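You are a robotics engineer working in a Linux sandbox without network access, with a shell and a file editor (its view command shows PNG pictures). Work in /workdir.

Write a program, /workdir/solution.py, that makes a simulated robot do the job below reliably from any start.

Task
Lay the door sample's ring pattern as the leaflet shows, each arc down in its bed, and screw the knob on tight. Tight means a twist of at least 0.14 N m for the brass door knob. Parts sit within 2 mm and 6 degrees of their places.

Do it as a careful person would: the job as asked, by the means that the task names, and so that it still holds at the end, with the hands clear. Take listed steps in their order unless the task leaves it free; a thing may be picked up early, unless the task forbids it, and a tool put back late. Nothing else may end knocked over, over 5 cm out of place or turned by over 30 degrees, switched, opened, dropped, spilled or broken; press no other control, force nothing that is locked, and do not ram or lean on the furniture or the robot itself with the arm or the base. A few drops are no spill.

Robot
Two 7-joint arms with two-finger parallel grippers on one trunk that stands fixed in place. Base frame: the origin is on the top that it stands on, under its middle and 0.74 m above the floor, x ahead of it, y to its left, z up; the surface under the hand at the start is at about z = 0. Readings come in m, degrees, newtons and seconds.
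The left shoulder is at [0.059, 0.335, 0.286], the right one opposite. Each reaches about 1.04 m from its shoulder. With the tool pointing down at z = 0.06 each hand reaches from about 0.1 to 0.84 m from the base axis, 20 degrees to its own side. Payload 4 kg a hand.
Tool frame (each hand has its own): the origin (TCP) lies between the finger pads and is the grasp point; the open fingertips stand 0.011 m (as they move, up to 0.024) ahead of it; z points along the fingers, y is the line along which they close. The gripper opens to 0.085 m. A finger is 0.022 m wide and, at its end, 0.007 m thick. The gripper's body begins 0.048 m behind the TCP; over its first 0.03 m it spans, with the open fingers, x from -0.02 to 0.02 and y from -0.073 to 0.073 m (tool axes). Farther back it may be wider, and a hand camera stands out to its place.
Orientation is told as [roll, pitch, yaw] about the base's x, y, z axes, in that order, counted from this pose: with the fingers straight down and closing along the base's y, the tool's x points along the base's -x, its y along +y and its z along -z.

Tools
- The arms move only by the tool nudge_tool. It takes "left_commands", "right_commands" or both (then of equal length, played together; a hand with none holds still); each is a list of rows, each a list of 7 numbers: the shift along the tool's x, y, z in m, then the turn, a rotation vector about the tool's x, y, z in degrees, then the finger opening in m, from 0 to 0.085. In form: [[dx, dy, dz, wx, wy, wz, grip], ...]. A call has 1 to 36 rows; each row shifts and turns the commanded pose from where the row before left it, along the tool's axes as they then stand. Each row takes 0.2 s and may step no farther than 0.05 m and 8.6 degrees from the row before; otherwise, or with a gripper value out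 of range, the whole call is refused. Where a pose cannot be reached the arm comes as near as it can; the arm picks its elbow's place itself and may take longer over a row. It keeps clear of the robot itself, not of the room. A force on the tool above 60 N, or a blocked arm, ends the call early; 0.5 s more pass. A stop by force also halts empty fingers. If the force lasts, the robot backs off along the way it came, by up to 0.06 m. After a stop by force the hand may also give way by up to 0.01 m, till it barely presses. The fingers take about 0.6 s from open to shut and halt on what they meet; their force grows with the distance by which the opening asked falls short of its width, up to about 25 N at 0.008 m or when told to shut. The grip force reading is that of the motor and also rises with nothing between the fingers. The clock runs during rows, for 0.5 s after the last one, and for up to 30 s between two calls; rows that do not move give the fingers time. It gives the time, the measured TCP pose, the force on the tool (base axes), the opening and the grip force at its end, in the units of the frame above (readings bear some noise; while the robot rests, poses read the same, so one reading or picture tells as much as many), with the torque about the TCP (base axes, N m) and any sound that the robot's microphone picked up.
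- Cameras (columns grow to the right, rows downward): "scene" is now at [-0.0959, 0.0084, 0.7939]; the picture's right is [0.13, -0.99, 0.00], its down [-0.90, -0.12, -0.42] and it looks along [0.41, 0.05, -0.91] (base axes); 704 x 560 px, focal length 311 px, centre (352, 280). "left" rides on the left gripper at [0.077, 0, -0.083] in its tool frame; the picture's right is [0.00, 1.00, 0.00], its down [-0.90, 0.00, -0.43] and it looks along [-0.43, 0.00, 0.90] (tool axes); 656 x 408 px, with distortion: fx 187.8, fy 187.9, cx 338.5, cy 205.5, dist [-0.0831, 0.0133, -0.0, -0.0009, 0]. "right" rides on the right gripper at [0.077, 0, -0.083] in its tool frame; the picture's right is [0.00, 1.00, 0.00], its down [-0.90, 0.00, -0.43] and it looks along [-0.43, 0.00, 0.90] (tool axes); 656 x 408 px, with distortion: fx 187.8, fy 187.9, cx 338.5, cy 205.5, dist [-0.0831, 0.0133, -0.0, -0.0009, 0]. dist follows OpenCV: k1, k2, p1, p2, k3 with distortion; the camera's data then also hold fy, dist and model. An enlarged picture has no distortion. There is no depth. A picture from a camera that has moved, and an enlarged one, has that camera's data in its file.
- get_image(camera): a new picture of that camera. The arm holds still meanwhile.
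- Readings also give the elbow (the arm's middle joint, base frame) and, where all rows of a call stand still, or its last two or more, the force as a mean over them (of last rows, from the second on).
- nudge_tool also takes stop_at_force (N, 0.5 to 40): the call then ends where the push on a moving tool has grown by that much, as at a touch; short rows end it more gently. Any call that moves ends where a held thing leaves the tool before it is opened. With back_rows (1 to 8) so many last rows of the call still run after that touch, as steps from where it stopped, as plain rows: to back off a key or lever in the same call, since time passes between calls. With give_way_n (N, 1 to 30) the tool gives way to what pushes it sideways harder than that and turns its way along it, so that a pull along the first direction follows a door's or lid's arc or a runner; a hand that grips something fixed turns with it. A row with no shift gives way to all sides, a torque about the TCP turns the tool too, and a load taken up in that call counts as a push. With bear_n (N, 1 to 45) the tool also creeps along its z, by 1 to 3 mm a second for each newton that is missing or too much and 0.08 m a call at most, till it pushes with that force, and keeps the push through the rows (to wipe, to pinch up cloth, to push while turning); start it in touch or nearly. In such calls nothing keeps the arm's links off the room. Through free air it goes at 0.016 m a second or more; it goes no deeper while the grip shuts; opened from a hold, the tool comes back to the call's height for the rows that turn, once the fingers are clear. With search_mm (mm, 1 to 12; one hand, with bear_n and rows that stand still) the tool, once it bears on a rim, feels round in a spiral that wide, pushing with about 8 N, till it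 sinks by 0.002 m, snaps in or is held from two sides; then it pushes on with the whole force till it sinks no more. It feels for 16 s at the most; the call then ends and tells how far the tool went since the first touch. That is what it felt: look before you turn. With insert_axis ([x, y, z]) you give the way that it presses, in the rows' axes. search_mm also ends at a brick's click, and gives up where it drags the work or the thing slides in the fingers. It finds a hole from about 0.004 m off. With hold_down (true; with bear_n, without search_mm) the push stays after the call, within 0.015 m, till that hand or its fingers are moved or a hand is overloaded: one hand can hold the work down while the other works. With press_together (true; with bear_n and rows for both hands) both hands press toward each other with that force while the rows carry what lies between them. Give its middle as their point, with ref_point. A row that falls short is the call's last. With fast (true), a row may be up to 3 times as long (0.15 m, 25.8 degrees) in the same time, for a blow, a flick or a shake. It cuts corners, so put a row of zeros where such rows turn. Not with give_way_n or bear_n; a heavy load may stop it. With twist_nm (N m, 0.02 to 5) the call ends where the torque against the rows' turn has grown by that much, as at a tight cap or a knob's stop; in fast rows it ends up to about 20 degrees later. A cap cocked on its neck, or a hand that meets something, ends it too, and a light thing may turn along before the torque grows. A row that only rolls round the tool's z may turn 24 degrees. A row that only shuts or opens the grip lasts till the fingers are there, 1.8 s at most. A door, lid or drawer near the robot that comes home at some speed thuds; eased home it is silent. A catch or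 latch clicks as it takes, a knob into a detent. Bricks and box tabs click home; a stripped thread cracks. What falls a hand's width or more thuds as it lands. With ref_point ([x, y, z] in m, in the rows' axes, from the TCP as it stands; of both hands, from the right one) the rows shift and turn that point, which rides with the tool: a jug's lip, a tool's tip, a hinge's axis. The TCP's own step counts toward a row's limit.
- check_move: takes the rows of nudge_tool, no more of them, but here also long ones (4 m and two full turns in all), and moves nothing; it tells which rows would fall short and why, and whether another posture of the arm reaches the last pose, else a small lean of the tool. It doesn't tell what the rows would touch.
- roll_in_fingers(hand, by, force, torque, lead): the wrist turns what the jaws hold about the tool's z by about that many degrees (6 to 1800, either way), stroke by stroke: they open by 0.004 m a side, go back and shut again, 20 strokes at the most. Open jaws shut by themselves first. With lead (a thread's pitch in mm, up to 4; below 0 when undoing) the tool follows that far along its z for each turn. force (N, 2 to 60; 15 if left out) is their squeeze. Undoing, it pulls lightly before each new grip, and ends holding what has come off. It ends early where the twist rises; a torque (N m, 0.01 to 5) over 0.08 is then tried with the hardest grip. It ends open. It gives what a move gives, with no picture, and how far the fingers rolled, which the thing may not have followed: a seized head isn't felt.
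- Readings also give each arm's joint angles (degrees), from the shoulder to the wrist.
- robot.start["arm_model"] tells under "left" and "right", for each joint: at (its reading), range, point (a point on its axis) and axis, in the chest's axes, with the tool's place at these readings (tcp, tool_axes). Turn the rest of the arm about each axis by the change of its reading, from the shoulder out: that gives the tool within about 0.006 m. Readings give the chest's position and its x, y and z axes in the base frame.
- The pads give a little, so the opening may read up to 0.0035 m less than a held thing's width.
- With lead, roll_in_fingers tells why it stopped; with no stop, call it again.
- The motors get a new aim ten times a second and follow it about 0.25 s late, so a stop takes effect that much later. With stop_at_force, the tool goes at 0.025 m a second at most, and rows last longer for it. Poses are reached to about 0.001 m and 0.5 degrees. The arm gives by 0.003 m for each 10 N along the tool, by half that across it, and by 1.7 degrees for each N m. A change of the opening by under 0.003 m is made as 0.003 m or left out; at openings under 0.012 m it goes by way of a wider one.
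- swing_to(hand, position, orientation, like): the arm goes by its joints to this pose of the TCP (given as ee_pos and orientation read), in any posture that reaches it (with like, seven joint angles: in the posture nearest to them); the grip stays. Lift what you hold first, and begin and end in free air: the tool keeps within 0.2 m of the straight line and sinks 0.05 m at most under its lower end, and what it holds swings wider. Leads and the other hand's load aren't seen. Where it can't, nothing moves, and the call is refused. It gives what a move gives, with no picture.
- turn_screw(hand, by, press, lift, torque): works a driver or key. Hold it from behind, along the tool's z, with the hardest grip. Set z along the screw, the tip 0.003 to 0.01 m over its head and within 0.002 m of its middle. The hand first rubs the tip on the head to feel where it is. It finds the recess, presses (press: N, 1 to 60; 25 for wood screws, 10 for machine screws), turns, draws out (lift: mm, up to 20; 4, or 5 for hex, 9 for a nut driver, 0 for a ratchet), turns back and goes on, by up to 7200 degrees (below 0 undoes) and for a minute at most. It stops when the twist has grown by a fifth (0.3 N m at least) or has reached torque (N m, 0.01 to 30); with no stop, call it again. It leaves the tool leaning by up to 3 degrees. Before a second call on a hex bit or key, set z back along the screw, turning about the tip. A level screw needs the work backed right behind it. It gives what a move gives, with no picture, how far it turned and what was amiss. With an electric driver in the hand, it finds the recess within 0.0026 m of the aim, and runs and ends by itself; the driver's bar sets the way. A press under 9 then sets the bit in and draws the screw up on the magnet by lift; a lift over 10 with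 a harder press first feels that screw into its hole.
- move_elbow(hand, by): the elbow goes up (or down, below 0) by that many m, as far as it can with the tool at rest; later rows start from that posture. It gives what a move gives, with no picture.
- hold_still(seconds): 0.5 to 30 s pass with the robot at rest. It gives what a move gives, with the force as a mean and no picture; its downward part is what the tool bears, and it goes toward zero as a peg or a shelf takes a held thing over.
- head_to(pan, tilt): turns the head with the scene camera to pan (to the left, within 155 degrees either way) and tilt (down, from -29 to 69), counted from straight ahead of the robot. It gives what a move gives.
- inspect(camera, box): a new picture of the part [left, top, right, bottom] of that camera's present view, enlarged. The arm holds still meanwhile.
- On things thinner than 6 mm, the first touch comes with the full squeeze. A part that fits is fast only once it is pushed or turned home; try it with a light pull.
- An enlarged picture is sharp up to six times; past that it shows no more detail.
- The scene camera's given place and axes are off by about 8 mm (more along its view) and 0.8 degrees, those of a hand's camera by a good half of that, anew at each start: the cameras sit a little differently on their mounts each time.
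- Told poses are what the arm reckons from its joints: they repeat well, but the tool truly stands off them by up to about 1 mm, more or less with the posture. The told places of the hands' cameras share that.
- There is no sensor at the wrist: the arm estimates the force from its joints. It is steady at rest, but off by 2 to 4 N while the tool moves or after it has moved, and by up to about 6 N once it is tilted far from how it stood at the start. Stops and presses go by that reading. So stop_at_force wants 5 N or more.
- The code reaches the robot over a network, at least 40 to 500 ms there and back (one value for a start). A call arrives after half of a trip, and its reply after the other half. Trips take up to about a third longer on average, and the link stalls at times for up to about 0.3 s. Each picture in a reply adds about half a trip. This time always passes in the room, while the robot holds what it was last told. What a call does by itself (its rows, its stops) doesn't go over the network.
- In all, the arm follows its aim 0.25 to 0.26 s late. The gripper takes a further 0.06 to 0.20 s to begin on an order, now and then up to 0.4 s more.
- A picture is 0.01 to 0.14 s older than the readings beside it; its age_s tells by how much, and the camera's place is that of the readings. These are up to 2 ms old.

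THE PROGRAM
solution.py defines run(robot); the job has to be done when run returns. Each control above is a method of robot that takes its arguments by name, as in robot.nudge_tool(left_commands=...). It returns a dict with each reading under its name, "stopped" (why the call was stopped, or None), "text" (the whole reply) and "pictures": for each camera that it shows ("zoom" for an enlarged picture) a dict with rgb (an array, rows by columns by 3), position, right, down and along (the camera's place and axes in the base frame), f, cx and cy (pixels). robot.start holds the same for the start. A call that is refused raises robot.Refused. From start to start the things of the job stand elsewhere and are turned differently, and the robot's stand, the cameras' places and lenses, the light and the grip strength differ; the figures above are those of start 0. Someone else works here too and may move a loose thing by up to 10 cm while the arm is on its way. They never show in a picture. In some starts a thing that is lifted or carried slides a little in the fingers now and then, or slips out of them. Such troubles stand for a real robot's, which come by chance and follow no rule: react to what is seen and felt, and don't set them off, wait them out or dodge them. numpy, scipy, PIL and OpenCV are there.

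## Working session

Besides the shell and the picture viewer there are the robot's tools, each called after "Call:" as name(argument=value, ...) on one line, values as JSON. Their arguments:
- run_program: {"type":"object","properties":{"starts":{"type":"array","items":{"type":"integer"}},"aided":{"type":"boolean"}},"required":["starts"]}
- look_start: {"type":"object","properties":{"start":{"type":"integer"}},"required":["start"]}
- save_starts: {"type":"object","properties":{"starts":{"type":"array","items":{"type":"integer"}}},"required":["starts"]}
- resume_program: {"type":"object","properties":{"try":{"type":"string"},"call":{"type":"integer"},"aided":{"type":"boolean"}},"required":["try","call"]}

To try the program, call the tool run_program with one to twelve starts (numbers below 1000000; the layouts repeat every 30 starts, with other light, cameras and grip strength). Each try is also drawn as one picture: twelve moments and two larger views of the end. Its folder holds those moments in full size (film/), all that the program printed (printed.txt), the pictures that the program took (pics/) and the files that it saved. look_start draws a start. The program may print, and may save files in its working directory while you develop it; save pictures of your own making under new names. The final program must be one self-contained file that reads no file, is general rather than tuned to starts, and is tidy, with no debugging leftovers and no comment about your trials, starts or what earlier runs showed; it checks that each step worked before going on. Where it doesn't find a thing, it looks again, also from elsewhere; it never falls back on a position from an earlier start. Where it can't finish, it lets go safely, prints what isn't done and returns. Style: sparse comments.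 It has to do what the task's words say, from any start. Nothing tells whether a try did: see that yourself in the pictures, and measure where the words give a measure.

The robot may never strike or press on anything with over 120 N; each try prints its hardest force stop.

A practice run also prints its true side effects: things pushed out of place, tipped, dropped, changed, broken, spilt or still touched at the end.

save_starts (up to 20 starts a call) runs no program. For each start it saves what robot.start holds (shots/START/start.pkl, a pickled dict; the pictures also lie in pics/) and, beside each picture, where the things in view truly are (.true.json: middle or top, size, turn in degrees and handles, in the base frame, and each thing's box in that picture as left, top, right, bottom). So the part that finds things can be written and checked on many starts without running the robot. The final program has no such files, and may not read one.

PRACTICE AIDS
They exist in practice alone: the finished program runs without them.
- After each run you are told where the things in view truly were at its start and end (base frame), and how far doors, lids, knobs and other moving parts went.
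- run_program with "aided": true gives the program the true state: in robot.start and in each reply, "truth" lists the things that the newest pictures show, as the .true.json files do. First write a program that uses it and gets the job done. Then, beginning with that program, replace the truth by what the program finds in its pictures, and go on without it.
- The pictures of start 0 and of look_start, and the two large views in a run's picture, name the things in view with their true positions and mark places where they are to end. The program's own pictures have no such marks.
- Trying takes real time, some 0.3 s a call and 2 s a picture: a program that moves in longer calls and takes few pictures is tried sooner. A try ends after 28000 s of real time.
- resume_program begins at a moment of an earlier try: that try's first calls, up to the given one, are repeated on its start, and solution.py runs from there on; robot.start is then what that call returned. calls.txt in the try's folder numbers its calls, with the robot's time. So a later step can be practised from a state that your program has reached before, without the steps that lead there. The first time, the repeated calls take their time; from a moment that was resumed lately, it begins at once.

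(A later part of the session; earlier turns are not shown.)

```bash
cd /workdir; cat src/a_*.py src/b_*.py
```

```text
"""Lay the door sample's arcs in their beds in the leaflet's order, then screw the knob on."""
import itertools
from collections import Counter
from contextlib import suppress
from dataclasses import dataclass, replace

import cv2
import numpy as np
from scipy.ndimage import map_coordinates
from scipy.optimize import least_squares
from scipy.spatial.transform import Rotation

DEG = np.pi / 180
HANDS = ("left", "right")
DOWN = np.diag([-1.0, 1.0, -1.0, 1.0])

# A part's frame lies on its top face; an arc's at mid length, with x towards its convex side.
ARCS = {"inner": (0.0335, 90), "middle": (0.0665, 45), "outer": (0.0995, 45), "corner": (0.0295, 45)}
ARC_WIDTH, ARC_HEIGHT, END_GAP = 0.015, 0.014, 0.00175
KNOB_PROFILE = ((0.0, 0.013), (0.003, 0.016), (0.013, 0.016), (0.018, 0.0085), (0.031, 0.0085), (0.033, 0.011), (0.037, 0.011))
KNOB_HEIGHT, KNOB_WIDTH, KNOB_FOOT, KNOB_LIE = 0.037, 0.032, 0.022, 75

# The door's frame lies on the table under the stud, with x away from the name plate.
DOOR_HALF, DOOR_TOP, BED_FLOOR, WALL_TOP, WALL_OFFSET, CORNER_CENTRE = 0.13, 0.016, 0.018, 0.021, 0.00925, 0.12
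TABLE_HALF, TABLE_BACK, ROOM_HALF = 0.63, 0.415, 0.67

# The leaflet's frame lies on the table in the middle of its foot, with x towards its back.
LEAFLET_HALF, LEAFLET_TOP, LEAFLET_LEAN, LEAFLET_DEPTH = 0.21, 0.265, 0.505, 0.195

# The leaflet's steps: the kind of arc, and each bed's bearing from the stud with its colour.
STEPS = (
    ("inner", {180: "teal", 0: "cream"}),
    ("middle", {45: "gold", -45: "cream", -135: "gold", 135: "cream"}),
    ("outer", {45: "teal", -45: "gold", -135: "teal", 135: "gold"}),
    ("corner", {45: "cream", -45: "cream", -135: "cream", 135: "cream"}),
)
COLOURS = {kind: set(colours.values()) for kind, colours in STEPS}


def frame(position=(0, 0, 0), turn=(0, 0, 0)):
    matrix = np.eye(4)
    matrix[:3, :3] = Rotation.from_rotvec(turn).as_matrix()
    matrix[:3, 3] = position
    return matrix


def flat(x=0.0, y=0.0, z=0.0, yaw=0.0):
    return frame((x, y, z), (0, 0, yaw))


def between(start, end):
    """Shift and rotation vector that lead from one frame to another, in the first one's axes."""
    step = np.linalg.inv(start) @ end
    return np.r_[step[:3, 3], Rotation.from_matrix(step[:3, :3]).as_rotvec()]


def apply(matrix, points):
    return np.asarray(points) @ matrix[:3, :3].T + matrix[:3, 3]


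def local(matrix, points):
    return (np.asarray(points) - matrix[:3, 3]) @ matrix[:3, :3]


def yaw_of(matrix):
    return np.arctan2(matrix[1, 0], matrix[0, 0])


def tilt_of(matrix):
    return np.arccos(min(1.0, abs(matrix[2, 2])))


def spokes(angles):
    return np.stack([np.cos(angles), np.sin(angles), np.zeros_like(angles)], -1)


def arc_line(kind, offset, count, trim=END_GAP):
    """Points along an arc, offset from its centre line, and their radial directions."""
    radius, half = ARCS[kind]
    reach = half * DEG - np.arcsin(trim / (radius + offset))
    radial = spokes(np.linspace(-reach, reach, count))
    return radial * (radius + offset) - (radius, 0, 0), radial


ARC_SIDES = (slice(0, 40), slice(40, 52), slice(52, 92), slice(92, 104))
ARC_ENDS = np.r_[ARC_SIDES[1], ARC_SIDES[3]]


def arc_edges(kind, offsets=(-0.0074, 0.0069), gap=0.002, clear=0.0015):
    """Points round an arc and their outward normals; by default where its top face's rounded rim shows."""
    radius, half = ARCS[kind]
    points, normals = [], []
    for side, offset in zip((-1, 1), offsets):
        line, radial = arc_line(kind, offset, 40, gap + clear)
        along, across = spokes(side * DEG * np.array([half, half + 90.0]))
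        end = (radius + np.linspace(offsets[0] + clear, offsets[1] - clear, 12)[:, None]) * along - gap * across - (radius, 0, 0)
        points += [line, end]
        normals += [side * radial, np.tile(across, (12, 1))]
    return np.vstack(points), np.vstack(normals)


def outside(gaps):
    """Distance from a solid, given the distances from its pairs of faces."""
    return np.linalg.norm(np.maximum(gaps, 0), axis=-1) + np.minimum(gaps.max(-1), 0)


def box_distance(points, low, high):
    return outside(np.maximum(np.subtract(low, points), np.subtract(points, high)))


def box_corners(low, high):
    return np.array(list(itertools.product(*zip(low, high))))


def rod_distance(points, start, end, radius):
    along = np.clip((points - start) @ (end - start) / ((end - start) @ (end - start)), 0, 1)
    return np.linalg.norm(points - start - along[..., None] * (end - start), axis=-1) - radius


@dataclass(eq=False)
class Part:
    kind: str
    colour: str
    pose: np.ndarray
    score: float = 1.0

    @property
    def place(self):
        return self.pose[:3, 3]

    @property
    def height(self):
        return KNOB_HEIGHT if self.kind == "knob" else ARC_HEIGHT

    @property
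    def length(self):
        return KNOB_WIDTH if self.kind == "knob" else 2 * ARCS[self.kind][0] * ARCS[self.kind][1] * DEG

    @property
    def name(self):
        return "brass knob" if self.kind == "knob" else f"{self.colour} {self.kind} arc"

    @property
    def on_table(self):
        return abs(self.place[2] - self.height) < 0.002 and self.pose[2, 2] > np.cos(2 * DEG)

    @property
    def toppled(self):
        return (self.pose[2, 2] if self.kind == "knob" else abs(self.pose[2, 2])) < 0.5

    def at(self, pose):
        return Part(self.kind, self.colour, pose, self.score)

    def tipped(self, degrees, axis=(0, 1, 0)):
        """The part resting on the table at the origin, tipped about an axis."""
        turn = frame(turn=np.multiply(axis, degrees * DEG))
        points = self.at(turn).points()
        return self.at(frame(-np.r_[points.mean(0)[:2], points[:, 2].min()]) @ turn)

    def slid(self, distance):
        """An arc moved along its own curve."""
        radius = ARCS[self.kind][0]
        return self.at(self.pose @ flat(-radius, yaw=distance / radius) @ flat(radius))

    def slices(self):
        """Convex pieces of the part's body, as points in the base frame."""
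        if self.kind == "knob":
            circle = spokes(np.linspace(0, 2 * np.pi, 24, endpoint=False))
            ribs = [circle * radius - (0, 0, depth) for depth, radius in KNOB_PROFILE]
        else:
            sides = [arc_line(self.kind, side * ARC_WIDTH / 2, 13)[0] for side in (-1, 1)]
            ribs = np.stack(sides + [side - (0, 0, ARC_HEIGHT) for side in sides], 1)
        return [apply(self.pose, np.vstack(pair)) for pair in zip(ribs[:-1], ribs[1:])]

    def edges(self):
        return knob_edges() if self.kind == "knob" else arc_edges(self.kind)

    def points(self):
        return np.vstack(self.slices())

    def core(self):
        """Points along the middle of the part's body."""
        line = np.zeros((1, 3)) if self.kind == "knob" else arc_line(self.kind, 0, 15, 0.005)[0]
        return apply(self.pose, line - (0, 0, 0.007))

    def distance(self, points):
        x, y, z = local(self.pose, points).T
        upright = abs(z + self.height / 2) - self.height / 2
        if self.kind == "knob":
            return outside(np.c_[np.hypot(x, y) - KNOB_WIDTH / 2, upright])
        radius, half = ARCS[self.kind]
        beyond = (abs(np.arctan2(y, x + radius)) - half * DEG) * radius + END_GAP
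        return outside(np.c_[abs(np.hypot(x + radius, y) - radius) - ARC_WIDTH / 2, beyond, upright])


def beds():
    """Every arc as it lies in its bed, in the door's frame, grouped by the leaflet's steps."""
    steps = []
    for kind, colours in STEPS:
        radius = ARCS[kind][0]
        seat = flat(radius, 0, BED_FLOOR + ARC_HEIGHT)
        if kind == "corner":
            seat = flat(CORNER_CENTRE * np.sqrt(2), yaw=np.pi) @ seat
        steps.append([Part(kind, colour, flat(yaw=bearing * DEG) @ seat) for bearing, colour in colours.items()])
    return steps


def knob_seat():
    return Part("knob", "brass", flat(z=BED_FLOOR + KNOB_HEIGHT))


def departure(part, moved):
    """How far a part has moved, at the most."""
    return np.linalg.norm(moved.core() - part.core(), axis=1).max()


def overlap(part, others):
    return any(part.distance(other.core()).min() < 0 for other in others)


def door_walls():
    """Points along the tops of the beds' walls and their normals, in the door's frame."""
    points, normals = [], []
    for bed in itertools.chain(*beds()):
        line, normal = arc_edges(bed.kind, (-WALL_OFFSET, WALL_OFFSET), 0.0, 0.004)
        points.append(apply(bed.pose, line[::2] + (0, 0, WALL_TOP - bed.place[2])))
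        normals.append(normal[::2] @ bed.pose[:3, :3].T)
    return np.vstack(points), np.vstack(normals)


def door_rim():
    """Points along the door's upper edge and their normals."""
    side = np.c_[np.full(60, DOOR_HALF), np.linspace(-0.97, 0.97, 60) * DOOR_HALF, np.full(60, DOOR_TOP)]
    turns = [flat(yaw=quarter * np.pi / 2) for quarter in range(4)]
    return np.vstack([apply(turn, side) for turn in turns]), np.repeat([turn[:3, 0] for turn in turns], 60, axis=0)


def knob_edges():
    """The rims of the knob's top and of its head, with their outward normals."""
    circle = spokes(np.linspace(0, 2 * np.pi, 48, endpoint=False))
    return np.vstack([circle * radius - (0, 0, depth) for depth, radius in KNOB_PROFILE[:2]]), np.vstack([circle, circle])


def leaflet_edges():
    """Points along the leaflet's foot and sides, with their outward normals."""
    up, across = np.array([LEAFLET_LEAN, 0, 1]), np.array([0, 1.0, 0])
    foot = np.linspace(-0.97, 0.97, 80)[:, None] * LEAFLET_HALF * across
    side = np.linspace(0.005, 0.15, 25)[:, None] * up
    points = np.vstack([foot, side + LEAFLET_HALF * across, side - LEAFLET_HALF * across]) + 0.001 * up
    return points, np.repeat([-up / np.linalg.norm(up), across, -across], [80, 25, 25], axis=0)


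def leaflet_corners():
    top = LEAFLET_TOP * LEAFLET_LEAN
    return np.array([(x, y, z) for y in (-LEAFLET_HALF, LEAFLET_HALF) for x, z in ((0, 0), (top, LEAFLET_TOP), (LEAFLET_DEPTH, 0))])


def fingertip(opening):
    """How far the fingertips stand ahead of the TCP."""
    return 0.0238 - 0.0128 * ((opening - 0.008) / 0.077) ** 2


def finger_ribs(opening):
    """Corners of both fingers' cross-sections from the tip to the palm, in the tool's frame."""
    half, tip = opening / 2, fingertip(opening)
    sections = ((tip, 0.011, half, half + 0.007), (tip - 0.010, 0.011, half, half + 0.0135), (tip - 0.037, 0.011, half, half + 0.0135),
                (tip - 0.050, 0.020, half / 2, half + 0.024), (-0.073, 0.020, 0, 0.062 + half / 4))
    return np.array([[[(x, side * y, z) for x in (-depth, depth) for y in (inner, outer)]
                      for z, depth, inner, outer in sections] for side in (-1, 1)])


WALLS, RIM = (*door_walls(), "wall"), (*door_rim(), "first")
PARTS = list(itertools.chain(*beds(), [knob_seat()]))
INVENTORY = Counter(part.name for part in PARTS)


FINEST_PIXEL, BLOB_HEIGHT = 0.00025, 0.02
NUDGES = [frame(step[:3], step[3:]) for step in np.eye(6) * 1e-5]
ON_TABLE = (0.02, 0.02, 1e-4, 1e-4, 1e-4, 0.5)
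ANYHOW = (0.02, 0.02, 0.02, 0.3, 0.3, 0.5)


class View:
    """A picture without distortion; mount corrects the camera's told place."""

    def __init__(self, camera, picture, mount, distance=1.0):
        self.camera, self.mount = camera, mount
        self.told = camera_frame(picture)
        scale = min(1.0, distance / picture["f"] / FINEST_PIXEL)
        self.focal = picture["f"] * scale
        self.centre = np.array([picture["cx"], picture["cy"]]) * scale - 0.5
        rgb = cv2.resize(np.asarray(picture["rgb"], np.float32), None, fx=scale, fy=scale, interpolation=cv2.INTER_AREA)
        self.log = np.log(cv2.GaussianBlur(rgb, (0, 0), 0.8) + 12)
        red, green, blue = np.moveaxis(self.log, 2, 0)
        self.warm, self.green, self.light = red - blue, 2 * green - red - blue, (red + green) / 2
        self.hidden, self.blockers = np.zeros(self.warm.shape, np.uint8), []

    @property
    def pose(self):
        return self.told @ self.mount

    def project(self, points):
        rays = local(self.pose, points)
        return rays[..., :2] / np.maximum(rays[..., 2:], 1e-3) * self.focal + self.centre

    def ground(self, pixels, height):
        pose = self.pose
        rays = np.c_[(pixels - self.centre) / self.focal, np.ones(len(pixels))] @ pose[:3, :3].T
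        return pose[:3, 3] + rays * (height - pose[2, 3]) / np.minimum(rays[:, 2:], -1e-3)

    def sample(self, image, points):
        pixels = self.project(points)
        where = [pixels[..., 1], pixels[..., 0]]
        if image.ndim == 2:
            return map_coordinates(image, where, order=1, cval=np.nan, output=float)
        return np.stack([map_coordinates(image[..., c], where, order=1, cval=np.nan) for c in range(3)], -1)

    def silhouette(self, pieces, grow=0):
        mask = np.zeros_like(self.hidden)
        for piece in pieces:
            piece = piece[local(self.pose, piece)[:, 2] > 0.005]
            if len(piece) < 3:
                continue
            hull = cv2.convexHull(np.clip(self.project(piece) * 8, -1e5, 1e5).round().astype(np.int32))
            cv2.fillConvexPoly(mask, hull, 1, shift=3)
        return cv2.dilate(mask, np.ones((2 * grow + 1,) * 2, np.uint8))

    def hide(self, pieces=()):
        """Mark what the robot and these further convex pieces cover."""
        self.hidden = self.silhouette(self.blockers + list(pieces), 2)

    def pixel_size(self, point):
        return max(0.03, local(self.pose, point)[2]) / self.focal


def camera_frame(picture):
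    axes = np.array([picture["right"], picture["down"], picture["along"]]).T
    return frame(picture["position"], Rotation.from_matrix(axes).as_rotvec())


def find_edges(view, points, normals, span, style):
    """Search along each normal; gives the pixels found, their normals and which of them count.

    style is "first" (the innermost edge), "strongest" or "wall" (the middle of a bright band).
    """
    size = view.pixel_size(points.mean(0))
    step = 0.4 * size
    flank = max(2, round(0.0011 / step)) if style == "wall" else 0
    half = int(max(span, 1.5 * size) / step) + flank + 1
    lines = points[:, None] + np.arange(-half, half + 1)[None, :, None] * step * normals[:, None]
    pixels = view.project(lines)
    tangent = view.project(points + step * np.cross(normals, np.linalg.svd(normals[::3])[2][2])) - pixels[:, half]
    across = tangent[:, ::-1] * (1, -1) / np.maximum(np.linalg.norm(tangent, axis=1, keepdims=True), 1e-9)
    pitch = np.maximum(np.abs(((pixels[:, half + 1] - pixels[:, half]) * across).sum(1)), 0.05)[:, None]
    if style == "wall":
        slope = np.gradient(view.sample(view.light, lines), axis=1) / pitch
        strength = np.pad((slope[:, :-2 * flank] - slope[:, 2 * flank:]) / 2, ((0, 0), (flank, flank)), "edge")
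    else:
        shades = np.exp(view.sample(view.log, lines))
        strength = np.sqrt((np.gradient(shades / shades.mean(1, keepdims=True), axis=1) ** 2).mean(2)) / pitch
    seen = np.isfinite(strength).all(1) & (np.nan_to_num(view.sample(view.hidden, lines), nan=1).max(1) == 0)
    strength = np.nan_to_num(strength)
    before, middle, after = strength[:, :-2], strength[:, 1:-1], strength[:, 2:]
    floor = np.maximum(0.025, 0.3 * strength.max(1, keepdims=True))
    peaks = (middle > before) & (middle >= after) & (middle > floor)
    index = (peaks if style == "first" else peaks * middle).argmax(1)
    rows = np.arange(len(points))
    low, top, high = before[rows, index], middle[rows, index], after[rows, index]
    part = np.clip((high - low) / np.maximum(4 * top - 2 * low - 2 * high, 1e-9), -0.5, 0.5)[:, None]
    found = pixels[rows, index + 1] + part * (pixels[rows, index + 2] - pixels[rows, index]) / 2
    return found, across, seen & peaks.any(1), seen


def fit(views, guess, models, spread, spans):
    """Move a frame until its model edges lie on the pictures'; spread is how far it may go, axis by axis.

    Each view has a model, a list of (points, normals, style).
    Gives the frame and, view by view, which points fit and which are in sight.
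    """
    clouds = [np.vstack([group[0] for group in model]) for model in models]
    pose, spread = guess, np.asarray(spread, float)

    def project(place):
        return np.vstack([view.project(apply(place, cloud)) for view, cloud in zip(views, clouds)])

    for span in spans:
        size = np.mean([view.pixel_size(apply(pose, cloud.mean(0))) for view, cloud in zip(views, clouds)])
        searches = [find_edges(view, apply(pose, line), normals @ pose[:3, :3].T, span, style)
                    for view, model in zip(views, models) for line, normals, style in model]
        found, across, good, seen = (np.concatenate(column) for column in zip(*searches))
        width = max(0.7, 0.0007 / size, span / size / 4)
        for _ in range(4):
            here = project(pose)
            miss = ((found - here) * across).sum(1)
            slopes = np.stack([((project(pose @ nudge) - here) * across).sum(1) / 1e-5 for nudge in NUDGES], 1)
            weight = good / (1 + (miss / width) ** 2) ** 2 / 2.0
            change = np.linalg.solve((slopes.T * weight) @ slopes + np.diag(spread ** -2),
                                     (slopes.T * weight) @ miss - between(guess, pose) / spread ** 2)
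            pose = pose @ frame(change[:3], change[3:])
    fits = good & (np.abs(miss) < max(1.0, 0.0007 / size))
    return pose, fits.reshape(len(views), -1), seen.reshape(len(views), -1)


def share(fits, seen):
    return fits.sum() / max(1, seen.sum())


def fit_part(views, part, spread, spans, pivot=np.eye(4), edges=None):
    """The part where the pictures show it; its score is the share of its edges in sight that fit.

    The spread is told in the axes of pivot, a frame in the part's.
    """
    points, normals = edges or part.edges()
    model = [(local(pivot, points), normals @ pivot[:3, :3], "strongest" if part.kind == "knob" else "first")]
    pose, fits, seen = fit(views, part.pose @ pivot, [model] * len(views), spread, spans)
    score = share(fits, seen) * (fits.sum() > 12)
    if part.kind != "knob":
        score = min(score, 0.3 + share(fits[:, ARC_ENDS], seen[:, ARC_ENDS]))
    return Part(part.kind, part.colour, pose @ np.linalg.inv(pivot), score), fits, seen


def outline(view, part, count=72):
    """Points round a part's silhouette, and their outward normals."""
    pieces = part.slices()
    hulls = [piece[cv2.convexHull(np.float32(view.project(piece)), returnPoints=False)[:, 0]] for piece in pieces]
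    starts, steps = np.vstack(hulls), np.vstack([np.roll(hull, -1, 0) - hull for hull in hulls])
    marks = np.r_[0, np.linalg.norm(view.project(starts + steps) - view.project(starts), axis=1).cumsum()]
    along, side = np.modf(np.interp(np.linspace(0, marks[-1], 8 * count, endpoint=False), marks, np.arange(len(marks))))
    starts, steps = starts[side.astype(int)], steps[side.astype(int)]
    points, normals = starts + along[:, None] * steps, np.cross(steps, starts - view.pose[:3, 3])
    normals /= np.linalg.norm(normals, axis=1, keepdims=True)
    inside = view.sample(view.silhouette(pieces), points + 1.5 * view.pixel_size(part.place) * normals) > 0.5
    rim = np.argsort(inside, kind="stable")[np.linspace(0, max(0, (~inside).sum() - 1), count).astype(int)]
    return points[rim], normals[rim]


def fit_outline(views, part, spread, spans):
    """Like fit_part, but by the silhouette; the spread is told in the base's axes."""
    for span in spans:
        middle = part.points().mean(0)
        models = [[(points - middle, normals, "strongest")] for points, normals in (outline(view, part) for view in views)]
        pose, fits, seen = fit(views, frame(middle), models, spread, [span])
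        part = Part(part.kind, part.colour, pose @ frame(-middle) @ part.pose, share(fits, seen) * (fits.sum() > 24))
    return part


def witnesses(views, part):
    """The views in which most of a part's place is in sight."""
    return [view for view in views if (view.sample(view.hidden, apply(part.pose, part.edges()[0])) == 0).mean() > 0.75]


def fit_along(fitter, part):
    """Fit a part; if an arc fits badly, try other places along its curve too, favouring the near ones."""
    fits = [fitter(part)]
    if part.kind != "knob" and fits[0].score < 0.88:
        fits += [fitter(part.slid(distance)) for distance in (0.004, -0.004, 0.008, -0.008, 0.012, -0.012)]
    return max(fits, key=lambda fitted: fitted.score - 15 * departure(part, fitted))


def fit_held(view, part, tool, sink):
    """A part between flat pads: an arc can slide along itself, and sink or pitch by about so much, but little else."""
    if part.toppled:
        return part
    if part.kind == "knob":
        return fit_part([view], part, (0.001, 0.001, sink, sink * 20, sink * 20, 1e-4), (0.004, 0.002, 0.0012))[0]
    radius, (points, normals) = ARCS[part.kind][0], part.edges()
    sight = local(part.pose, view.pose[:3, 3]) - points
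    facing = (sight * normals).sum(1) > 0.25 * np.linalg.norm(sight, axis=1)
    # An end that faces the camera shows two edges; with both in the model, one isn't taken for the other.
    points[ARC_ENDS[::2], 2] -= (ARC_HEIGHT - 0.0005) * facing[ARC_ENDS[::2]]

    def fitter(guess):
        x, y, _ = local(guess.pose, tool[:3, 3])
        spread, pivot = (0.0005, 0.0004, sink, sink * 20, 1e-4, 0.001 / radius), flat(-radius, yaw=np.arctan2(y, x + radius))
        return fit_part([view], guess, spread, (0.003, 0.002, 0.0015, 0.0012), pivot, (points, normals))[0]

    return fit_along(fitter, part)


def arc_colour(view, part):
    """The colour of an arc's top face, or None if that isn't one of the set."""
    face = apply(part.pose, np.vstack([arc_line(part.kind, offset, 25, 0.005)[0] for offset in (-0.003, 0, 0.003)]))
    face = face[view.sample(view.hidden, face) == 0]
    if len(face) < 9:
        return None
    warm, green = np.median(view.sample(view.warm, face)), np.median(view.sample(view.green, face))
    if warm < 0 and green > 0.17:
        return "teal"
    if warm > 0.1 and green > 0.17 and green + warm / 4 > 0.26:
        return "gold"
    return "cream" if -0.1 < warm < 0.45 and -0.05 < green < 0.2 else None


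def arc_guesses(view, top):
    """Smooth patches of the picture that have about the shape of an arc's top face at this height."""
    slope = np.sqrt((cv2.Sobel(view.log, -1, 1, 0) ** 2 + cv2.Sobel(view.log, -1, 0, 1) ** 2).mean(2)) / 8
    models = {kind: arc_line(kind, 0, 60)[0] for kind in ARCS}
    for limit in (0.02, 0.035, 0.055, 0.085):
        smooth = ((slope < limit) & (view.hidden == 0)).astype(np.uint8)
        _, labels, stats, _ = cv2.connectedComponentsWithStats(smooth, connectivity=4)
        for label in 1 + np.flatnonzero((stats[1:, 4] > 15) & (stats[1:, 4] < 60000)):
            left, upper, width, height, area = stats[label]
            pixels = np.argwhere(labels[upper:upper + height, left:left + width] == label)[::1 + area // 600, ::-1]
            patch = view.ground(pixels + (left, upper), top)
            weights = local(view.pose, patch)[:, 2] ** 3
            if weights.min() <= 0:
                continue
            middle = np.average(patch, 0, weights)
            variances, axes = np.linalg.eigh(np.cov(patch[:, :2].T, aweights=weights))
            across, along = ((patch - middle)[:, :2] @ axes).T
            outward = axes[:, 0] * (-1 if (across * along ** 2) @ weights > 0 else 1)
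            for kind, line in models.items():
                if not 0.7 < np.sqrt(variances[1]) / line[:, 1].std() < 1.3:
                    continue
                pose = flat(*middle, np.arctan2(outward[1], outward[0])) @ frame(-line.mean(0))
                radius = ARCS[kind][0]
                offset = np.linalg.norm(local(pose, patch) + (radius, 0, 0), axis=1) - radius
                if np.sqrt((offset ** 2).mean()) < 0.0058:
                    yield Part(kind, None, pose)


def find_arcs(view, wanted):
    """Arcs that a picture shows whole and flat on the table, at places for which wanted(point) holds."""
    found = []
    for guess in arc_guesses(view, ARC_HEIGHT):
        if not wanted(guess.place) or view.pixel_size(guess.place) > 0.002:
            continue
        if any(part.score > 0.9 and part.distance(guess.place[None])[0] < 0.002 and part.length >= guess.length for part in found):
            continue
        part, fits, seen = fit_part([view], guess, ON_TABLE, (0.006, 0.004, 0.002))
        sides = [fits[:, side].mean() for side in ARC_SIDES]
        if part.score > 0.78 and min(sides) > 0.4:
            part.colour = arc_colour(view, part)
            found += [part] if part.colour in COLOURS[part.kind] else []
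    return distinct(found)


def find_strays(views, wanted):
    """Arcs that lie anyhow, as several views agree on them; wanted(part) tells which may be."""
    found = []
    for view, top in itertools.product(views, (0.018, 0.035, 0.048)):
        for guess in arc_guesses(view, top):
            if not wanted(guess) or overlap(guess, [part for part in found if part.score > 0.85]):
                continue
            rough = fit_part([view], guess, ANYHOW, (0.006, 0.004, 0.002))[0]
            if rough.score < 0.65 or not wanted(rough):
                continue
            part = fit_along(lambda start: fit_part(views, start, ANYHOW, (0.006, 0.004, 0.002, 0.0015))[0], rough)
            colours = [arc_colour(witness, part) for witness in witnesses(views, part)]
            if part.score > 0.8 and len(colours) > 1 and len(set(colours)) == 1 and colours[0] in COLOURS[part.kind]:
                part.colour = colours[0]
                found += [part] if wanted(part) else []
    return distinct(found)


def distinct(parts):
    """The parts without those that overlap a better one."""
    kept = []
    for part in sorted(parts, key=lambda part: -part.score - part.length):
        if not overlap(part, kept):
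            kept.append(part)
    return kept


def tinted(view, colour):
    """Where a view has one of the parts' colours."""
    if colour == "cream":
        table = cv2.medianBlur((view.light * 40).astype(np.uint8), 75) / 40
        return (view.light > table + 0.3) & (abs(view.green - 0.08) < 0.12) & (abs(view.warm - 0.2) < 0.35)
    return (view.green > 0.15) & (view.warm < 0 if colour == "teal" else view.warm > 0.15)


def colour_fills(view, part):
    """Whether a part's colour shows over most of its silhouette."""
    shape = (view.silhouette(part.slices()) > 0) & (view.hidden == 0)
    return share(tinted(view, part.colour) & shape, shape) > 0.7


def blobs(view, colour, wanted):
    """Patches of a colour that have about a part's size, each as a mask with its place."""
    mask = cv2.morphologyEx(np.uint8(tinted(view, colour) & (view.hidden == 0)), cv2.MORPH_OPEN, np.ones((3, 3)))
    _, labels, stats, middles = cv2.connectedComponentsWithStats(mask)
    for label, place in enumerate(view.ground(middles[1:], BLOB_HEIGHT), 1):
        if 0.0004 < stats[label, 4] * view.pixel_size(place) ** 2 < 0.004 and wanted(place):
            yield labels == label, place


def cover(view, part, blob, place):
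    """A part moved from the origin onto a blob; its score is the share of their areas that they have in common."""
    part = part.at(flat(*place[:2]) @ part.pose)
    shape = np.argwhere(view.silhouette(part.slices()))[:, ::-1]
    if len(shape):
        part.pose[:3, 3] += place - view.ground(shape.mean(0)[None], BLOB_HEIGHT)[0]
    shape = view.silhouette(part.slices()) > 0
    part.score = (shape & blob).sum() / (shape | blob).sum()
    return part


def find_knobs(view, wanted):
    """Brass blobs with the outline of a standing knob."""
    guesses = [cover(view, knob_seat().tipped(0), *blob) for blob in blobs(view, "brass", wanted)]
    knobs = [fit_part([view], guess, ON_TABLE, (0.005, 0.003, 0.0012))[0] for guess in guesses if guess.score > 0.5]
    return [knob for knob in knobs if knob.score > 0.65]


def find_toppled(views, part, wanted):
    """Parts like this one that lie toppled on the table, as several views agree on them."""
    if part.kind == "knob":
        stances, turn = [part.tipped(KNOB_LIE), part.tipped(180)], 360
    else:
        stances, turn = [part.tipped(90).slid(roll * part.length) for roll in (0, 0.08, -0.08)] + [part.tipped(-90)], 180
    found = []
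    for view, stance in itertools.product(views, stances):
        for blob in blobs(view, part.colour, wanted):
            guesses = [cover(view, stance.at(flat(yaw=yaw * DEG) @ stance.pose), *blob) for yaw in range(0, turn, 12)]
            guess = max(guesses, key=lambda guess: guess.score)
            if guess.score < 0.45:
                continue
            fitted = fit_outline(views, guess, ANYHOW, (0.008, 0.005, 0.003, 0.002))
            scores = [fit_outline([witness], fitted, ON_TABLE, (0.0015,)).score for witness in witnesses(views, fitted)]
            foot = fitted.points()[:, 2].min()
            if len(scores) > 1 and np.mean(scores) > 0.55 and abs(foot) < 0.005 and fitted.toppled:
                found.append(Part(part.kind, part.colour, flat(z=-foot) @ fitted.pose, np.mean(scores)))
    return distinct(found)
```

```bash
cd /workdir; cat src/c_*.py src/d_*.py src/e_*.py
```

```text
def best_match(view, image, template, bases, reach, cell=0.0025):
    """Slide a template over the picture in the plane of each base frame; gives the best frame and its score."""
    margin = int(reach / cell)
    size = np.array(template.shape) + 2 * margin
    corners = np.array([(0, 0), (size[0] - 1, 0), (0, size[1] - 1), size - 1])
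    best = (None, -1.0)
    for base in bases:
        pixels = view.project(apply(base, np.c_[(corners - (size - 1) / 2) * cell, np.zeros(4)]))
        warp = cv2.getPerspectiveTransform(np.float32(corners[:, ::-1]), np.float32(pixels))
        above = cv2.warpPerspective(image, warp, tuple(size[::-1]), flags=cv2.INTER_LINEAR | cv2.WARP_INVERSE_MAP,
                                    borderValue=float(np.median(image)))
        _, score, _, where = cv2.minMaxLoc(cv2.matchTemplate(above, template, cv2.TM_CCOEFF_NORMED))
        if score > best[1]:
            best = (base @ flat(*(np.array(where[::-1]) - margin) * cell), score)
    return best


def cells(half_x, half_y, cell=0.0025):
    return np.meshgrid(*(np.arange(-round(half / cell), round(half / cell) + 1) * cell for half in (half_x, half_y)), indexing="ij")


def find_door(view, bases, reach):
    """The door's frame as this picture tells it, or None."""
    x, y = cells(DOOR_HALF - 0.005, DOOR_HALF - 0.005)
    radii = {kind: np.hypot(x, y) for kind in ARCS} | {"corner": np.hypot(abs(x) - CORNER_CENTRE, abs(y) - CORNER_CENTRE)}
    template = sum(abs(radii[kind] - ARCS[kind][0]) < WALL_OFFSET + 0.001 for kind in ARCS).astype(np.float32)
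    rise = flat(z=(DOOR_TOP + WALL_TOP) / 2)
    guess, score = best_match(view, view.warm, template, [base @ rise for base in bases], reach)
    if score < 0.4:
        return None
    door, fits, seen = fit([view], guess @ np.linalg.inv(rise), [[WALLS]], (0.02, 0.02, 0.01, 0.02, 0.02, 0.1), (0.005, 0.003, 0.002))
    return door if share(fits, seen) > 0.6 and fits.sum() > 200 else None


def face_name_plate(view, door):
    """Turn the door's frame by quarters until the brass plate lies on its -x side."""
    x, y = cells(0.005, 0.03)
    strip = np.c_[x.ravel() - DOOR_HALF - 0.012, y.ravel(), np.full(x.size, 0.008)]
    turns = [door @ flat(yaw=quarter * np.pi / 2) for quarter in range(4)]
    return max(turns, key=lambda turn: np.nan_to_num(view.sample(view.green + view.light, apply(turn, strip))).mean())


def find_brass(views, door):
    """The spot over or beside the door round which the views show the most brass, and the share of it there."""
    x, y = cells(DOOR_HALF + 0.03, DOOR_HALF + 0.03, 0.004)
    spots = np.vstack([np.c_[x.ravel(), y.ravel(), np.full(x.size, z)] for z in np.arange(0.016, 0.058, 0.004)])
    spots = apply(door, spots[box_distance(spots, (-DOOR_HALF, -DOOR_HALF, 0), (DOOR_HALF, DOOR_HALF, DOOR_TOP)) > 0.01])
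    brass, seen = np.zeros((2, len(spots)))
    for view in views:
        clear = np.float32(view.hidden == 0)
        mask = np.clip((view.warm - 0.25) / 0.25, 0, 1) * (view.green > 0.15) * clear
        shares = cv2.GaussianBlur(np.dstack([mask, clear]), (0, 0), 0.006 / view.pixel_size(door[:3, 3]))
        brass += np.nan_to_num(view.sample(shares[..., 0], spots))
        seen += np.nan_to_num(view.sample(shares[..., 1], spots))
    scores = brass / (seen + 0.5)
    return spots[scores.argmax()], scores.max()


def find_leaflet(view, around):
    """The leaflet's frame, from the step between the table and its white foot, or None."""
    x, y = cells(0.0125, LEAFLET_HALF + 0.015)
    template = ((x > 0) & (abs(y) < LEAFLET_HALF)).astype(np.float32)
    guess, score = best_match(view, view.light - view.warm, template, [around @ flat(yaw=yaw * DEG) for yaw in range(-30, 31, 2)], 0.15)
    if score < 0.6:
        return None
    leaflet, fits, seen = fit([view], guess, [[(*leaflet_edges(), "strongest")]], ON_TABLE, (0.006, 0.003))
    return leaflet if share(fits, seen) > 0.5 and fits.sum() > 40 else None


def calibrate(sightings, door):
    """The door's frame and each camera's mount from pairs of a view and the door in its camera's frame."""
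    cameras = sorted({view.camera for view, _ in sightings})

    def unpack(values):
        mounts = {camera: frame(row[:3], row[3:]) for camera, row in zip(cameras, values[3:].reshape(-1, 6))}
        return flat(values[0], values[1], 0, values[2]), mounts

    def misses(values):
        place, mounts = unpack(values)
        out = [values[3:] / np.tile([0.005, 0.005, 0.012] + [0.6 * DEG] * 3, len(cameras))]
        for view, seen in sightings:
            noise = 0.0005 + seen[2, 3] / view.focal
            out.append(between(place, view.told @ mounts[view.camera] @ seen) / (noise * np.array([1, 1, 2, 10, 10, 5])))
        return np.concatenate(out)

    start = np.r_[door[:2, 3], yaw_of(door), np.zeros(6 * len(cameras))]
    return unpack(least_squares(misses, start, loss="soft_l1", f_scale=2.0, x_scale=0.01).x)


WRIST, UPPER_ARM, FOREARM = 0.3095, 0.4208, 0.3143
JOINT_MARGIN = np.array([5, 5, 5, 8, 5, 4, 10]) * DEG
# Spheres round the gripper's body, camera and wrist in the tool's frame: x, y, z, radius.
HAND_BODY = np.array([(0, 0, -z, 0.042) for z in (0.09, 0.115, 0.14, 0.17)] + [(0, 0, -z, 0.05) for z in (0.2, 0.235, 0.27, 0.31)]
                     + [(0.08, 0, -0.102, 0.026), (0.055, 0.025, -0.155, 0.034), (0.055, -0.025, -0.155, 0.034), (-0.03, 0, -0.15, 0.035)])
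# Radii of five spheres along the upper arm and five along the forearm.
LINK_RADII = (0.06, 0.055, 0.055, 0.065, 0.08, 0.07, 0.055, 0.055, 0.06, 0.065)
MAST_BOXES = (((-0.048, -0.048, 0), (0.048, 0.048, 0.042)), ((-0.09, -0.027, 0), (0.069, 0.027, 0.101)))
MAST_ROD = (np.array([0, 0, 0.1]), np.array([-0.1, 0, 0.7]), 0.025)
NAME_PLATE = ((-0.156, -0.046, 0), (-DOOR_HALF, 0.046, 0.012))
DOOR_BOXES = (((-DOOR_HALF, -DOOR_HALF, 0), (DOOR_HALF, DOOR_HALF, DOOR_TOP)), ((-0.122, -0.122, 0), (0.122, 0.122, WALL_TOP)),
              ((-0.012, -0.154, 0), (0.012, 0.154, 0.008)), ((-0.003, -0.003, 0), (0.003, 0.003, 0.031)), NAME_PLATE)


class Arm:
    """Kinematics of one arm, for many postures at once."""

    def __init__(self, start, hand):
        model = start["arm_model"][hand]
        chest = np.eye(4)
        chest[:3] = np.c_[np.transpose(start["chest axes"]), start["chest position"]]
        self.zero, self.limits = np.radians(model["at"]), np.radians(model["range"])
        self.points, axes = apply(chest, model["point"]), np.array(model["axis"]) @ chest[:3, :3].T
        self.axes = axes / np.linalg.norm(axes, axis=1, keepdims=True)
        self.tool = chest @ frame(model["tcp"], Rotation.from_matrix(np.transpose(model["tool_axes"])).as_rotvec())
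        self.shoulder = np.r_[self.points[0, :2], self.points[1, 2]]

    def forward(self, postures):
        """Tool frames, and the places and axes of the joints."""
        postures = np.atleast_2d(postures)
        chain, points, axes = np.tile(np.eye(4), (len(postures), 1, 1)), [], []
        for point, axis, angles in zip(self.points, self.axes, (postures - self.zero).T):
            points.append(chain[:, :3, :3] @ point + chain[:, :3, 3])
            axes.append(chain[:, :3, :3] @ axis)
            link = np.tile(np.eye(4), (len(postures), 1, 1))
            link[:, :3, :3] = Rotation.from_rotvec(angles[:, None] * axis).as_matrix()
            link[:, :3, 3] = point - link[:, :3, :3] @ point
            chain = chain @ link
        return chain @ self.tool, np.stack(points, 1), np.stack(axes, 1)

    def solve(self, poses, near=None):
        """Elbow-up postures for tool frames; rows of nan where there is none."""
        poses = np.reshape(poses, (-1, 4, 4))
        reach = poses[:, :3, 3] - WRIST * poses[:, :3, 2] - self.shoulder
        span = np.clip(np.linalg.norm(reach, axis=1), 0.2, 0.73)
        postures = np.zeros((len(poses), 7))
        postures[:, 0] = self.axes[0, 2] * np.arctan2(reach[:, 1], reach[:, 0])
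        postures[:, 1] = np.arctan2(np.hypot(*reach.T[:2]), reach[:, 2]) - np.arccos((UPPER_ARM ** 2 + span ** 2 - FOREARM ** 2) / (2 * UPPER_ARM * span))
        postures[:, 3] = np.arccos((span ** 2 - UPPER_ARM ** 2 - FOREARM ** 2) / (2 * UPPER_ARM * FOREARM))
        postures[:, 5] = 45 * DEG
        if near is not None:
            postures[:] = near
        free = [0, 1, 3, 4, 5, 6]
        for _ in range(30):
            tools, points, axes = self.forward(postures)
            turn = Rotation.from_matrix(poses[:, :3, :3] @ tools[:, :3, :3].transpose(0, 2, 1)).as_rotvec()
            miss = np.c_[poses[:, :3, 3] - tools[:, :3, 3], 0.3 * turn]
            slopes = np.concatenate([np.cross(axes, tools[:, None, :3, 3] - points), 0.3 * axes], 2)[:, free]
            step = np.linalg.solve(slopes @ slopes.transpose(0, 2, 1) + 1e-4 * np.eye(6), slopes @ miss[..., None])[..., 0]
            postures[:, free] += step / np.maximum(1, abs(step).max(1, keepdims=True) / 0.5)
        postures = (postures + np.pi) % (2 * np.pi) - np.pi
        postures[(np.linalg.norm(miss, axis=1) > 0.001) | ~self.allows(postures)] = np.nan
        return postures

    def allows(self, postures):
        margins = np.c_[JOINT_MARGIN, JOINT_MARGIN]
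        margins[3] = (18 * DEG, 1.5 * DEG)
        return ((postures > self.limits[:, 0] + margins[:, 0]) & (postures < self.limits[:, 1] - margins[:, 1])).all(-1)

    def rods(self, posture):
        """The arm as rods (start, end, radius): column, upper arm, forearm and hand."""
        tools, points, _ = self.forward(posture)
        return [(self.shoulder * (1, 1, 0), self.shoulder, 0.05), (self.shoulder, points[0, 3], 0.06),
                (points[0, 3], points[0, 5], 0.055), (points[0, 5], apply(tools[0], (0, 0, -0.07)), 0.1)]


def hand_spheres(opening, held=None):
    """Centres and radii that outline the hand and what it holds, in the tool's frame."""
    ribs = finger_ribs(opening)
    ribs = np.concatenate([ribs[:, :-1] * (1 - share) + ribs[:, 1:] * share for share in (0, 1 / 3, 2 / 3)] + [ribs[:, -1:]], 1)
    skin = np.vstack([(ribs[:, :, :2] * (1 - share) + ribs[:, :, 2:] * share).reshape(-1, 3) for share in np.linspace(0, 1, 5)])
    skin = skin if held is None else np.vstack([skin, np.unique(held.points(), axis=0)])
    return np.vstack([skin, HAND_BODY[:, :3]]), np.r_[np.zeros(len(skin)), HAND_BODY[:, 3]]


class Room:
    """What is known of the table: the door, the leaflet, the loose parts and the parts laid so far."""

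    def __init__(self):
        self.door = self.leaflet = None
        self.loose, self.laid = [], []

    def over_table(self, point):
        x, y, _ = local(self.door, point)
        return abs(x) < TABLE_BACK - 0.025 and abs(y) < TABLE_HALF

    def on_door(self, points):
        return abs(local(self.door, points)[..., :2]).max(-1) < DOOR_HALF

    def missing(self):
        return INVENTORY - Counter(part.name for part in self.loose + self.laid)

    def absent(self):
        """One part of each name that is missing."""
        return list({part.name: part for part in PARTS if part.name in self.missing()}.values())

    def register(self, found):
        """Take in fresh sightings; one part too many means that the nearest of its kind has been moved."""
        self.loose = [part for part in self.loose if not overlap(part, found)]
        for new in found:
            twins = [part for part in self.loose if part.name == new.name and part not in found]
            if twins and new.name not in self.missing():
                self.loose.remove(min(twins, key=lambda part: np.linalg.norm(part.place - new.place)))
            self.loose.append(new)

    def fixture_distance(self, points):
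        """Distance from all that a hand has to keep well clear of."""
        gaps = [box_distance(points, *box) - 0.006 for box in MAST_BOXES] + [rod_distance(points, *MAST_ROD) - 0.015]
        if self.door is not None:
            x, y, _ = local(self.door, points).T
            gaps += [ROOM_HALF - abs(y), TABLE_BACK - x]
        if self.leaflet is not None:
            x, y, z = local(self.leaflet, points).T
            front = (LEAFLET_LEAN * z - x) / np.hypot(1, LEAFLET_LEAN)
            gaps.append(outside(np.c_[np.maximum(front, x - LEAFLET_DEPTH), abs(y) - LEAFLET_HALF - 0.005, z - LEAFLET_TOP]) - 0.005)
        return np.min(gaps, axis=0)

    def low_distance(self, points, ignore=()):
        """Distance from the door and the parts."""
        gaps = [part.distance(points) for part in self.loose + self.laid if part not in ignore]
        if self.door is not None:
            gaps += [box_distance(local(self.door, points), *box) for box in DOOR_BOXES]
        return np.min(gaps + [np.ones(len(points))], axis=0)

    def clearance(self, arm, postures, opening, rods, held=None, ignore=()):
        """The least free distance of the arm and its load in each posture; rods are those of the other arm."""
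        tools, joints, _ = arm.forward(postures)
        centres, radii = hand_spheres(opening, held)
        hand = centres @ tools[:, :3, :3].transpose(0, 2, 1) + tools[:, None, :3, 3]
        shares = np.linspace(0.2, 1, 5)[:, None]
        links = np.concatenate([joints[:, None, a] * (1 - shares) + joints[:, None, b] * shares for a, b in ((1, 3), (3, 5))], 1)
        points, radii = np.concatenate([hand, links], 1), np.r_[radii, LINK_RADII]
        gaps = self.fixture_distance(points.reshape(-1, 3)).reshape(points.shape[:2])
        gaps = np.min([gaps, points[..., 2]] + [rod_distance(points, *rod) - 0.02 for rod in rods], axis=0)
        gaps[:, :-10] = np.minimum(gaps[:, :-10], rod_distance(hand, arm.shoulder * (1, 1, 0), arm.shoulder, 0.058))
        low = points[..., 2] - radii < 0.08
        gaps[low] = np.minimum(gaps[low], self.low_distance(points[low], ignore))
        return (gaps - radii).min(1)


def sweep(postures, step=2.5 * DEG):
    """Postures at small steps along straight joint moves through the given ones."""
    legs = [np.linspace(a, b, 2 + int((abs(b - a) * (2, 2, 1, 2, 1, 1, 0.4)).max() / step)) for a, b in zip(postures[:-1], postures[1:])]
    return np.vstack(legs)


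def find_route(arm, start, goal, clearance):
    """Postures that lead from start to goal by straight joint moves in free air, or None."""
    at_start, at_goal = clearance(np.array([start, goal]))
    if at_goal < 0:
        return None
    needed = min(0.01, at_start - 0.001, at_goal - 0.001)
    random = np.random.default_rng(0)
    routes = []
    for trial in range(400):
        count = 0 if trial == 0 else 1 + trial % 2
        spread = min(1.0, 0.15 + trial / 150)
        vias = start + np.sort(random.random((count, 1)), axis=0) * (goal - start)
        detour = random.normal(size=(count, 7)) * spread * np.array([20, 20, 0, 25, 0, 0, 50]) * DEG
        detour[:, 5] = -detour[:, 1] - detour[:, 3]
        if not arm.allows(vias + detour).all():
            continue
        route = [start, *(vias + detour), goal]
        postures = sweep(route)
        if clearance(postures[::4]).min() >= needed and clearance(postures).min() >= needed:
            routes.append((len(postures) + 300 * arm.forward(postures)[0][:, 2, 3].max(), route[1:]))
            if trial == 0 or len(routes) == 6:
                break
    return min(routes, key=lambda entry: entry[0])[1] if routes else None


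class Trouble(Exception):
    """A step didn't work; it may be tried another way."""


class Refusal(Trouble):
    pass


class Bump(Trouble):
    pass


class Slip(Trouble):
    def __init__(self, part):
        super().__init__(f"the {part.name} slipped out")
        self.part = part


REST = np.array([0, -15, 0, 70, 0, 60, 0]) * DEG
OVERLOOK = np.array([0, -10, 0, 80, 0, 110, 0]) * DEG
BALL = np.array([v for v in itertools.product((-1, 0, 1), repeat=3) if any(v)])
BALL = 1.08 * BALL / np.linalg.norm(BALL, axis=1, keepdims=True)


def other(hand):
    return HANDS[1 - HANDS.index(hand)]


class Rig:
    """The robot's moves and pictures, in terms of frames."""

    def __init__(self, robot, room):
        self.robot, self.room, self.reading = robot, room, robot.start
        self.arms = {hand: Arm(robot.start, hand) for hand in HANDS}
        self.aim = {hand: self.tool(hand) for hand in HANDS}
        self.opening = dict.fromkeys(HANDS, 0.085)
        self.held = dict.fromkeys(HANDS)
        self.lenses = robot.start["pictures"]
        self.mounts = {camera: np.eye(4) for camera in ("scene", *HANDS)}
        self.eyes = {hand: np.linalg.inv(self.tool(hand)) @ camera_frame(self.lenses[hand]) for hand in HANDS}

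    def tool(self, hand):
        turn = Rotation.from_euler("xyz", self.reading[f"{hand}_orientation"], degrees=True)
        return frame(self.reading[f"{hand}_ee_pos"], turn.as_rotvec()) @ DOWN

    def posture(self, hand):
        return np.radians(self.reading[f"{hand}_joint angles"])

    def width(self, hand):
        return self.reading[f"{hand}_gripper_width"]

    def carried(self, hand):
        return self.held[hand].at(self.tool(hand) @ self.held[hand].pose)

    def call(self, control, **arguments):
        try:
            self.reading = getattr(self.robot, control)(**arguments)
        except self.robot.Refused as refusal:
            raise Refusal(f"{control} was refused: {refusal}") from None
        for hand, part in self.held.items():
            if part and (self.width(hand) < 0.008 or "left the tool" in (self.reading["stopped"] or "")):
                self.held[hand], self.aim[hand] = None, self.tool(hand)
                raise Slip(part.at(self.tool(hand) @ part.pose))
        return self.reading["stopped"]

    def rows(self, hand, start, goal, step=0.02):
        """Rows that lead the tool along a straight line."""
        way = between(start, goal)
        count = int(min(36, max(np.linalg.norm(way[:3]) / step, np.linalg.norm(way[3:]) / (6 * DEG)) + 1))
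        shifts = Rotation.from_rotvec(-np.arange(count)[:, None] * way[3:] / count).apply(way[:3] / count)
        return [[*shift.tolist(), *(way[3:] / count / DEG).tolist(), float(self.opening[hand])] for shift in shifts]

    def move(self, hand, goal, step=0.02, **options):
        """Go straight to a frame; gives the reason if the move was stopped."""
        stopped = self.call("nudge_tool", **{f"{hand}_commands": self.rows(hand, self.aim[hand], goal, step)}, **options)
        arrived = not stopped and np.linalg.norm(between(goal, self.tool(hand))[:3]) < 0.003
        self.aim[hand] = goal if arrived else self.tool(hand)
        return stopped

    def follow(self, hand, poses, **options):
        """Go through frames that lie close together, a row for each."""
        rows = [row for a, b in zip([self.aim[hand], *poses], poses) for row in self.rows(hand, a, b)]
        stopped = self.call("nudge_tool", **{f"{hand}_commands": rows}, **options)
        self.aim[hand] = self.tool(hand)
        return stopped

    def grip(self, hand, opening):
        self.opening[hand] = opening
        self.call("nudge_tool", **{f"{hand}_commands": [[0.0] * 6 + [float(opening)]]})

    def clearance(self, hand, postures, opening=None, held=None, ignore=(), other_posture=None):
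        rods = self.arms[other(hand)].rods(self.posture(other(hand)) if other_posture is None else other_posture)
        return self.room.clearance(self.arms[hand], postures, self.opening[hand] if opening is None else opening, rods, held, ignore)

    def swing(self, hand, posture, pose=None, halvings=2):
        pose = self.arms[hand].forward(posture)[0][0] if pose is None else pose
        orientation = Rotation.from_matrix((pose @ DOWN)[:3, :3]).as_euler("xyz", degrees=True)
        try:
            stopped = self.call("swing_to", hand=hand, position=pose[:3, 3].tolist(), orientation=orientation.tolist(), like=(posture / DEG).tolist())
        except Refusal:
            if not halvings:
                raise
            self.swing(hand, (self.posture(hand) + posture) / 2, None, halvings - 1)
            return self.swing(hand, posture, pose, halvings - 1)
        self.aim[hand] = self.tool(hand) if stopped else pose
        if stopped:
            raise Bump(f"the {hand} arm was stopped: {stopped}")

    def travel(self, hand, posture, pose=None):
        """Take the arm through free air to a posture, whose exact tool frame may be given."""
        start, held = self.posture(hand), self.held[hand]
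        if pose is None and abs(posture - start).max() < 4 * DEG:
            return
        opening = self.width(hand) if held else None
        route = find_route(self.arms[hand], start, posture, lambda postures: self.clearance(hand, postures, opening, held))
        if route is None:
            raise Refusal(f"no free way for the {hand} arm")
        stops = []
        for a, b in zip([start] + route, route):
            stops += list(np.linspace(a, b, 2 + int(abs(b - a)[:6].max() / (50 * DEG)))[1:])
        for stop in stops[:-1]:
            self.swing(hand, stop)
        self.swing(hand, posture, pose)

    def picture(self, camera, box, distance=1.0):
        """An enlarged view, with the robot and the leaflet marked as hidden."""
        zoom = self.robot.inspect(camera=camera, box=[float(edge) for edge in box])["pictures"]["zoom"]
        view = View(camera, zoom, self.mounts[camera], distance)
        for hand in HANDS:
            tool, ribs = self.tool(hand), finger_ribs(self.width(hand))
            view.blockers += [apply(tool, np.vstack(pair)) for finger in ribs for pair in zip(finger[:-1], finger[1:])]
            view.blockers += [apply(tool, sphere[:3]) + BALL * sphere[3] for sphere in HAND_BODY if hand != camera]
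        rods = [rod for hand in HANDS for rod in self.arms[hand].rods(self.posture(hand))[:3]] + [MAST_ROD]
        view.blockers += [np.vstack([start + BALL * radius, end + BALL * radius]) for start, end, radius in rods]
        view.blockers += [box_corners(*box) for box in MAST_BOXES]
        view.hide()
        return view

    def look(self, hand, points):
        """A view from a hand's camera, enlarged to show these points."""
        lens = self.lenses[hand]
        rays = local(self.tool(hand) @ self.eyes[hand] @ self.mounts[hand], points)
        distance = max(0.05, rays[:, 2].mean())
        rays = np.clip(rays[:, :2] / np.maximum(rays[:, 2:], 1e-3), (-1.3, -1.1), (1.3, 1.1))
        square = (rays ** 2).sum(1, keepdims=True)
        pixels = rays * (1 + lens["dist"][0] * square + lens["dist"][1] * square ** 2) * lens["f"] + (lens["cx"], lens["cy"])
        size = np.array(lens["rgb"].shape[1::-1])
        half = np.maximum(np.ptp(pixels, axis=0) / 2, size / 12)
        middle = np.clip((pixels.min(0) + pixels.max(0)) / 2, half, size - half)
        return self.picture(hand, np.r_[np.maximum(middle - half, 0), np.minimum(middle + half, size)], distance)
```

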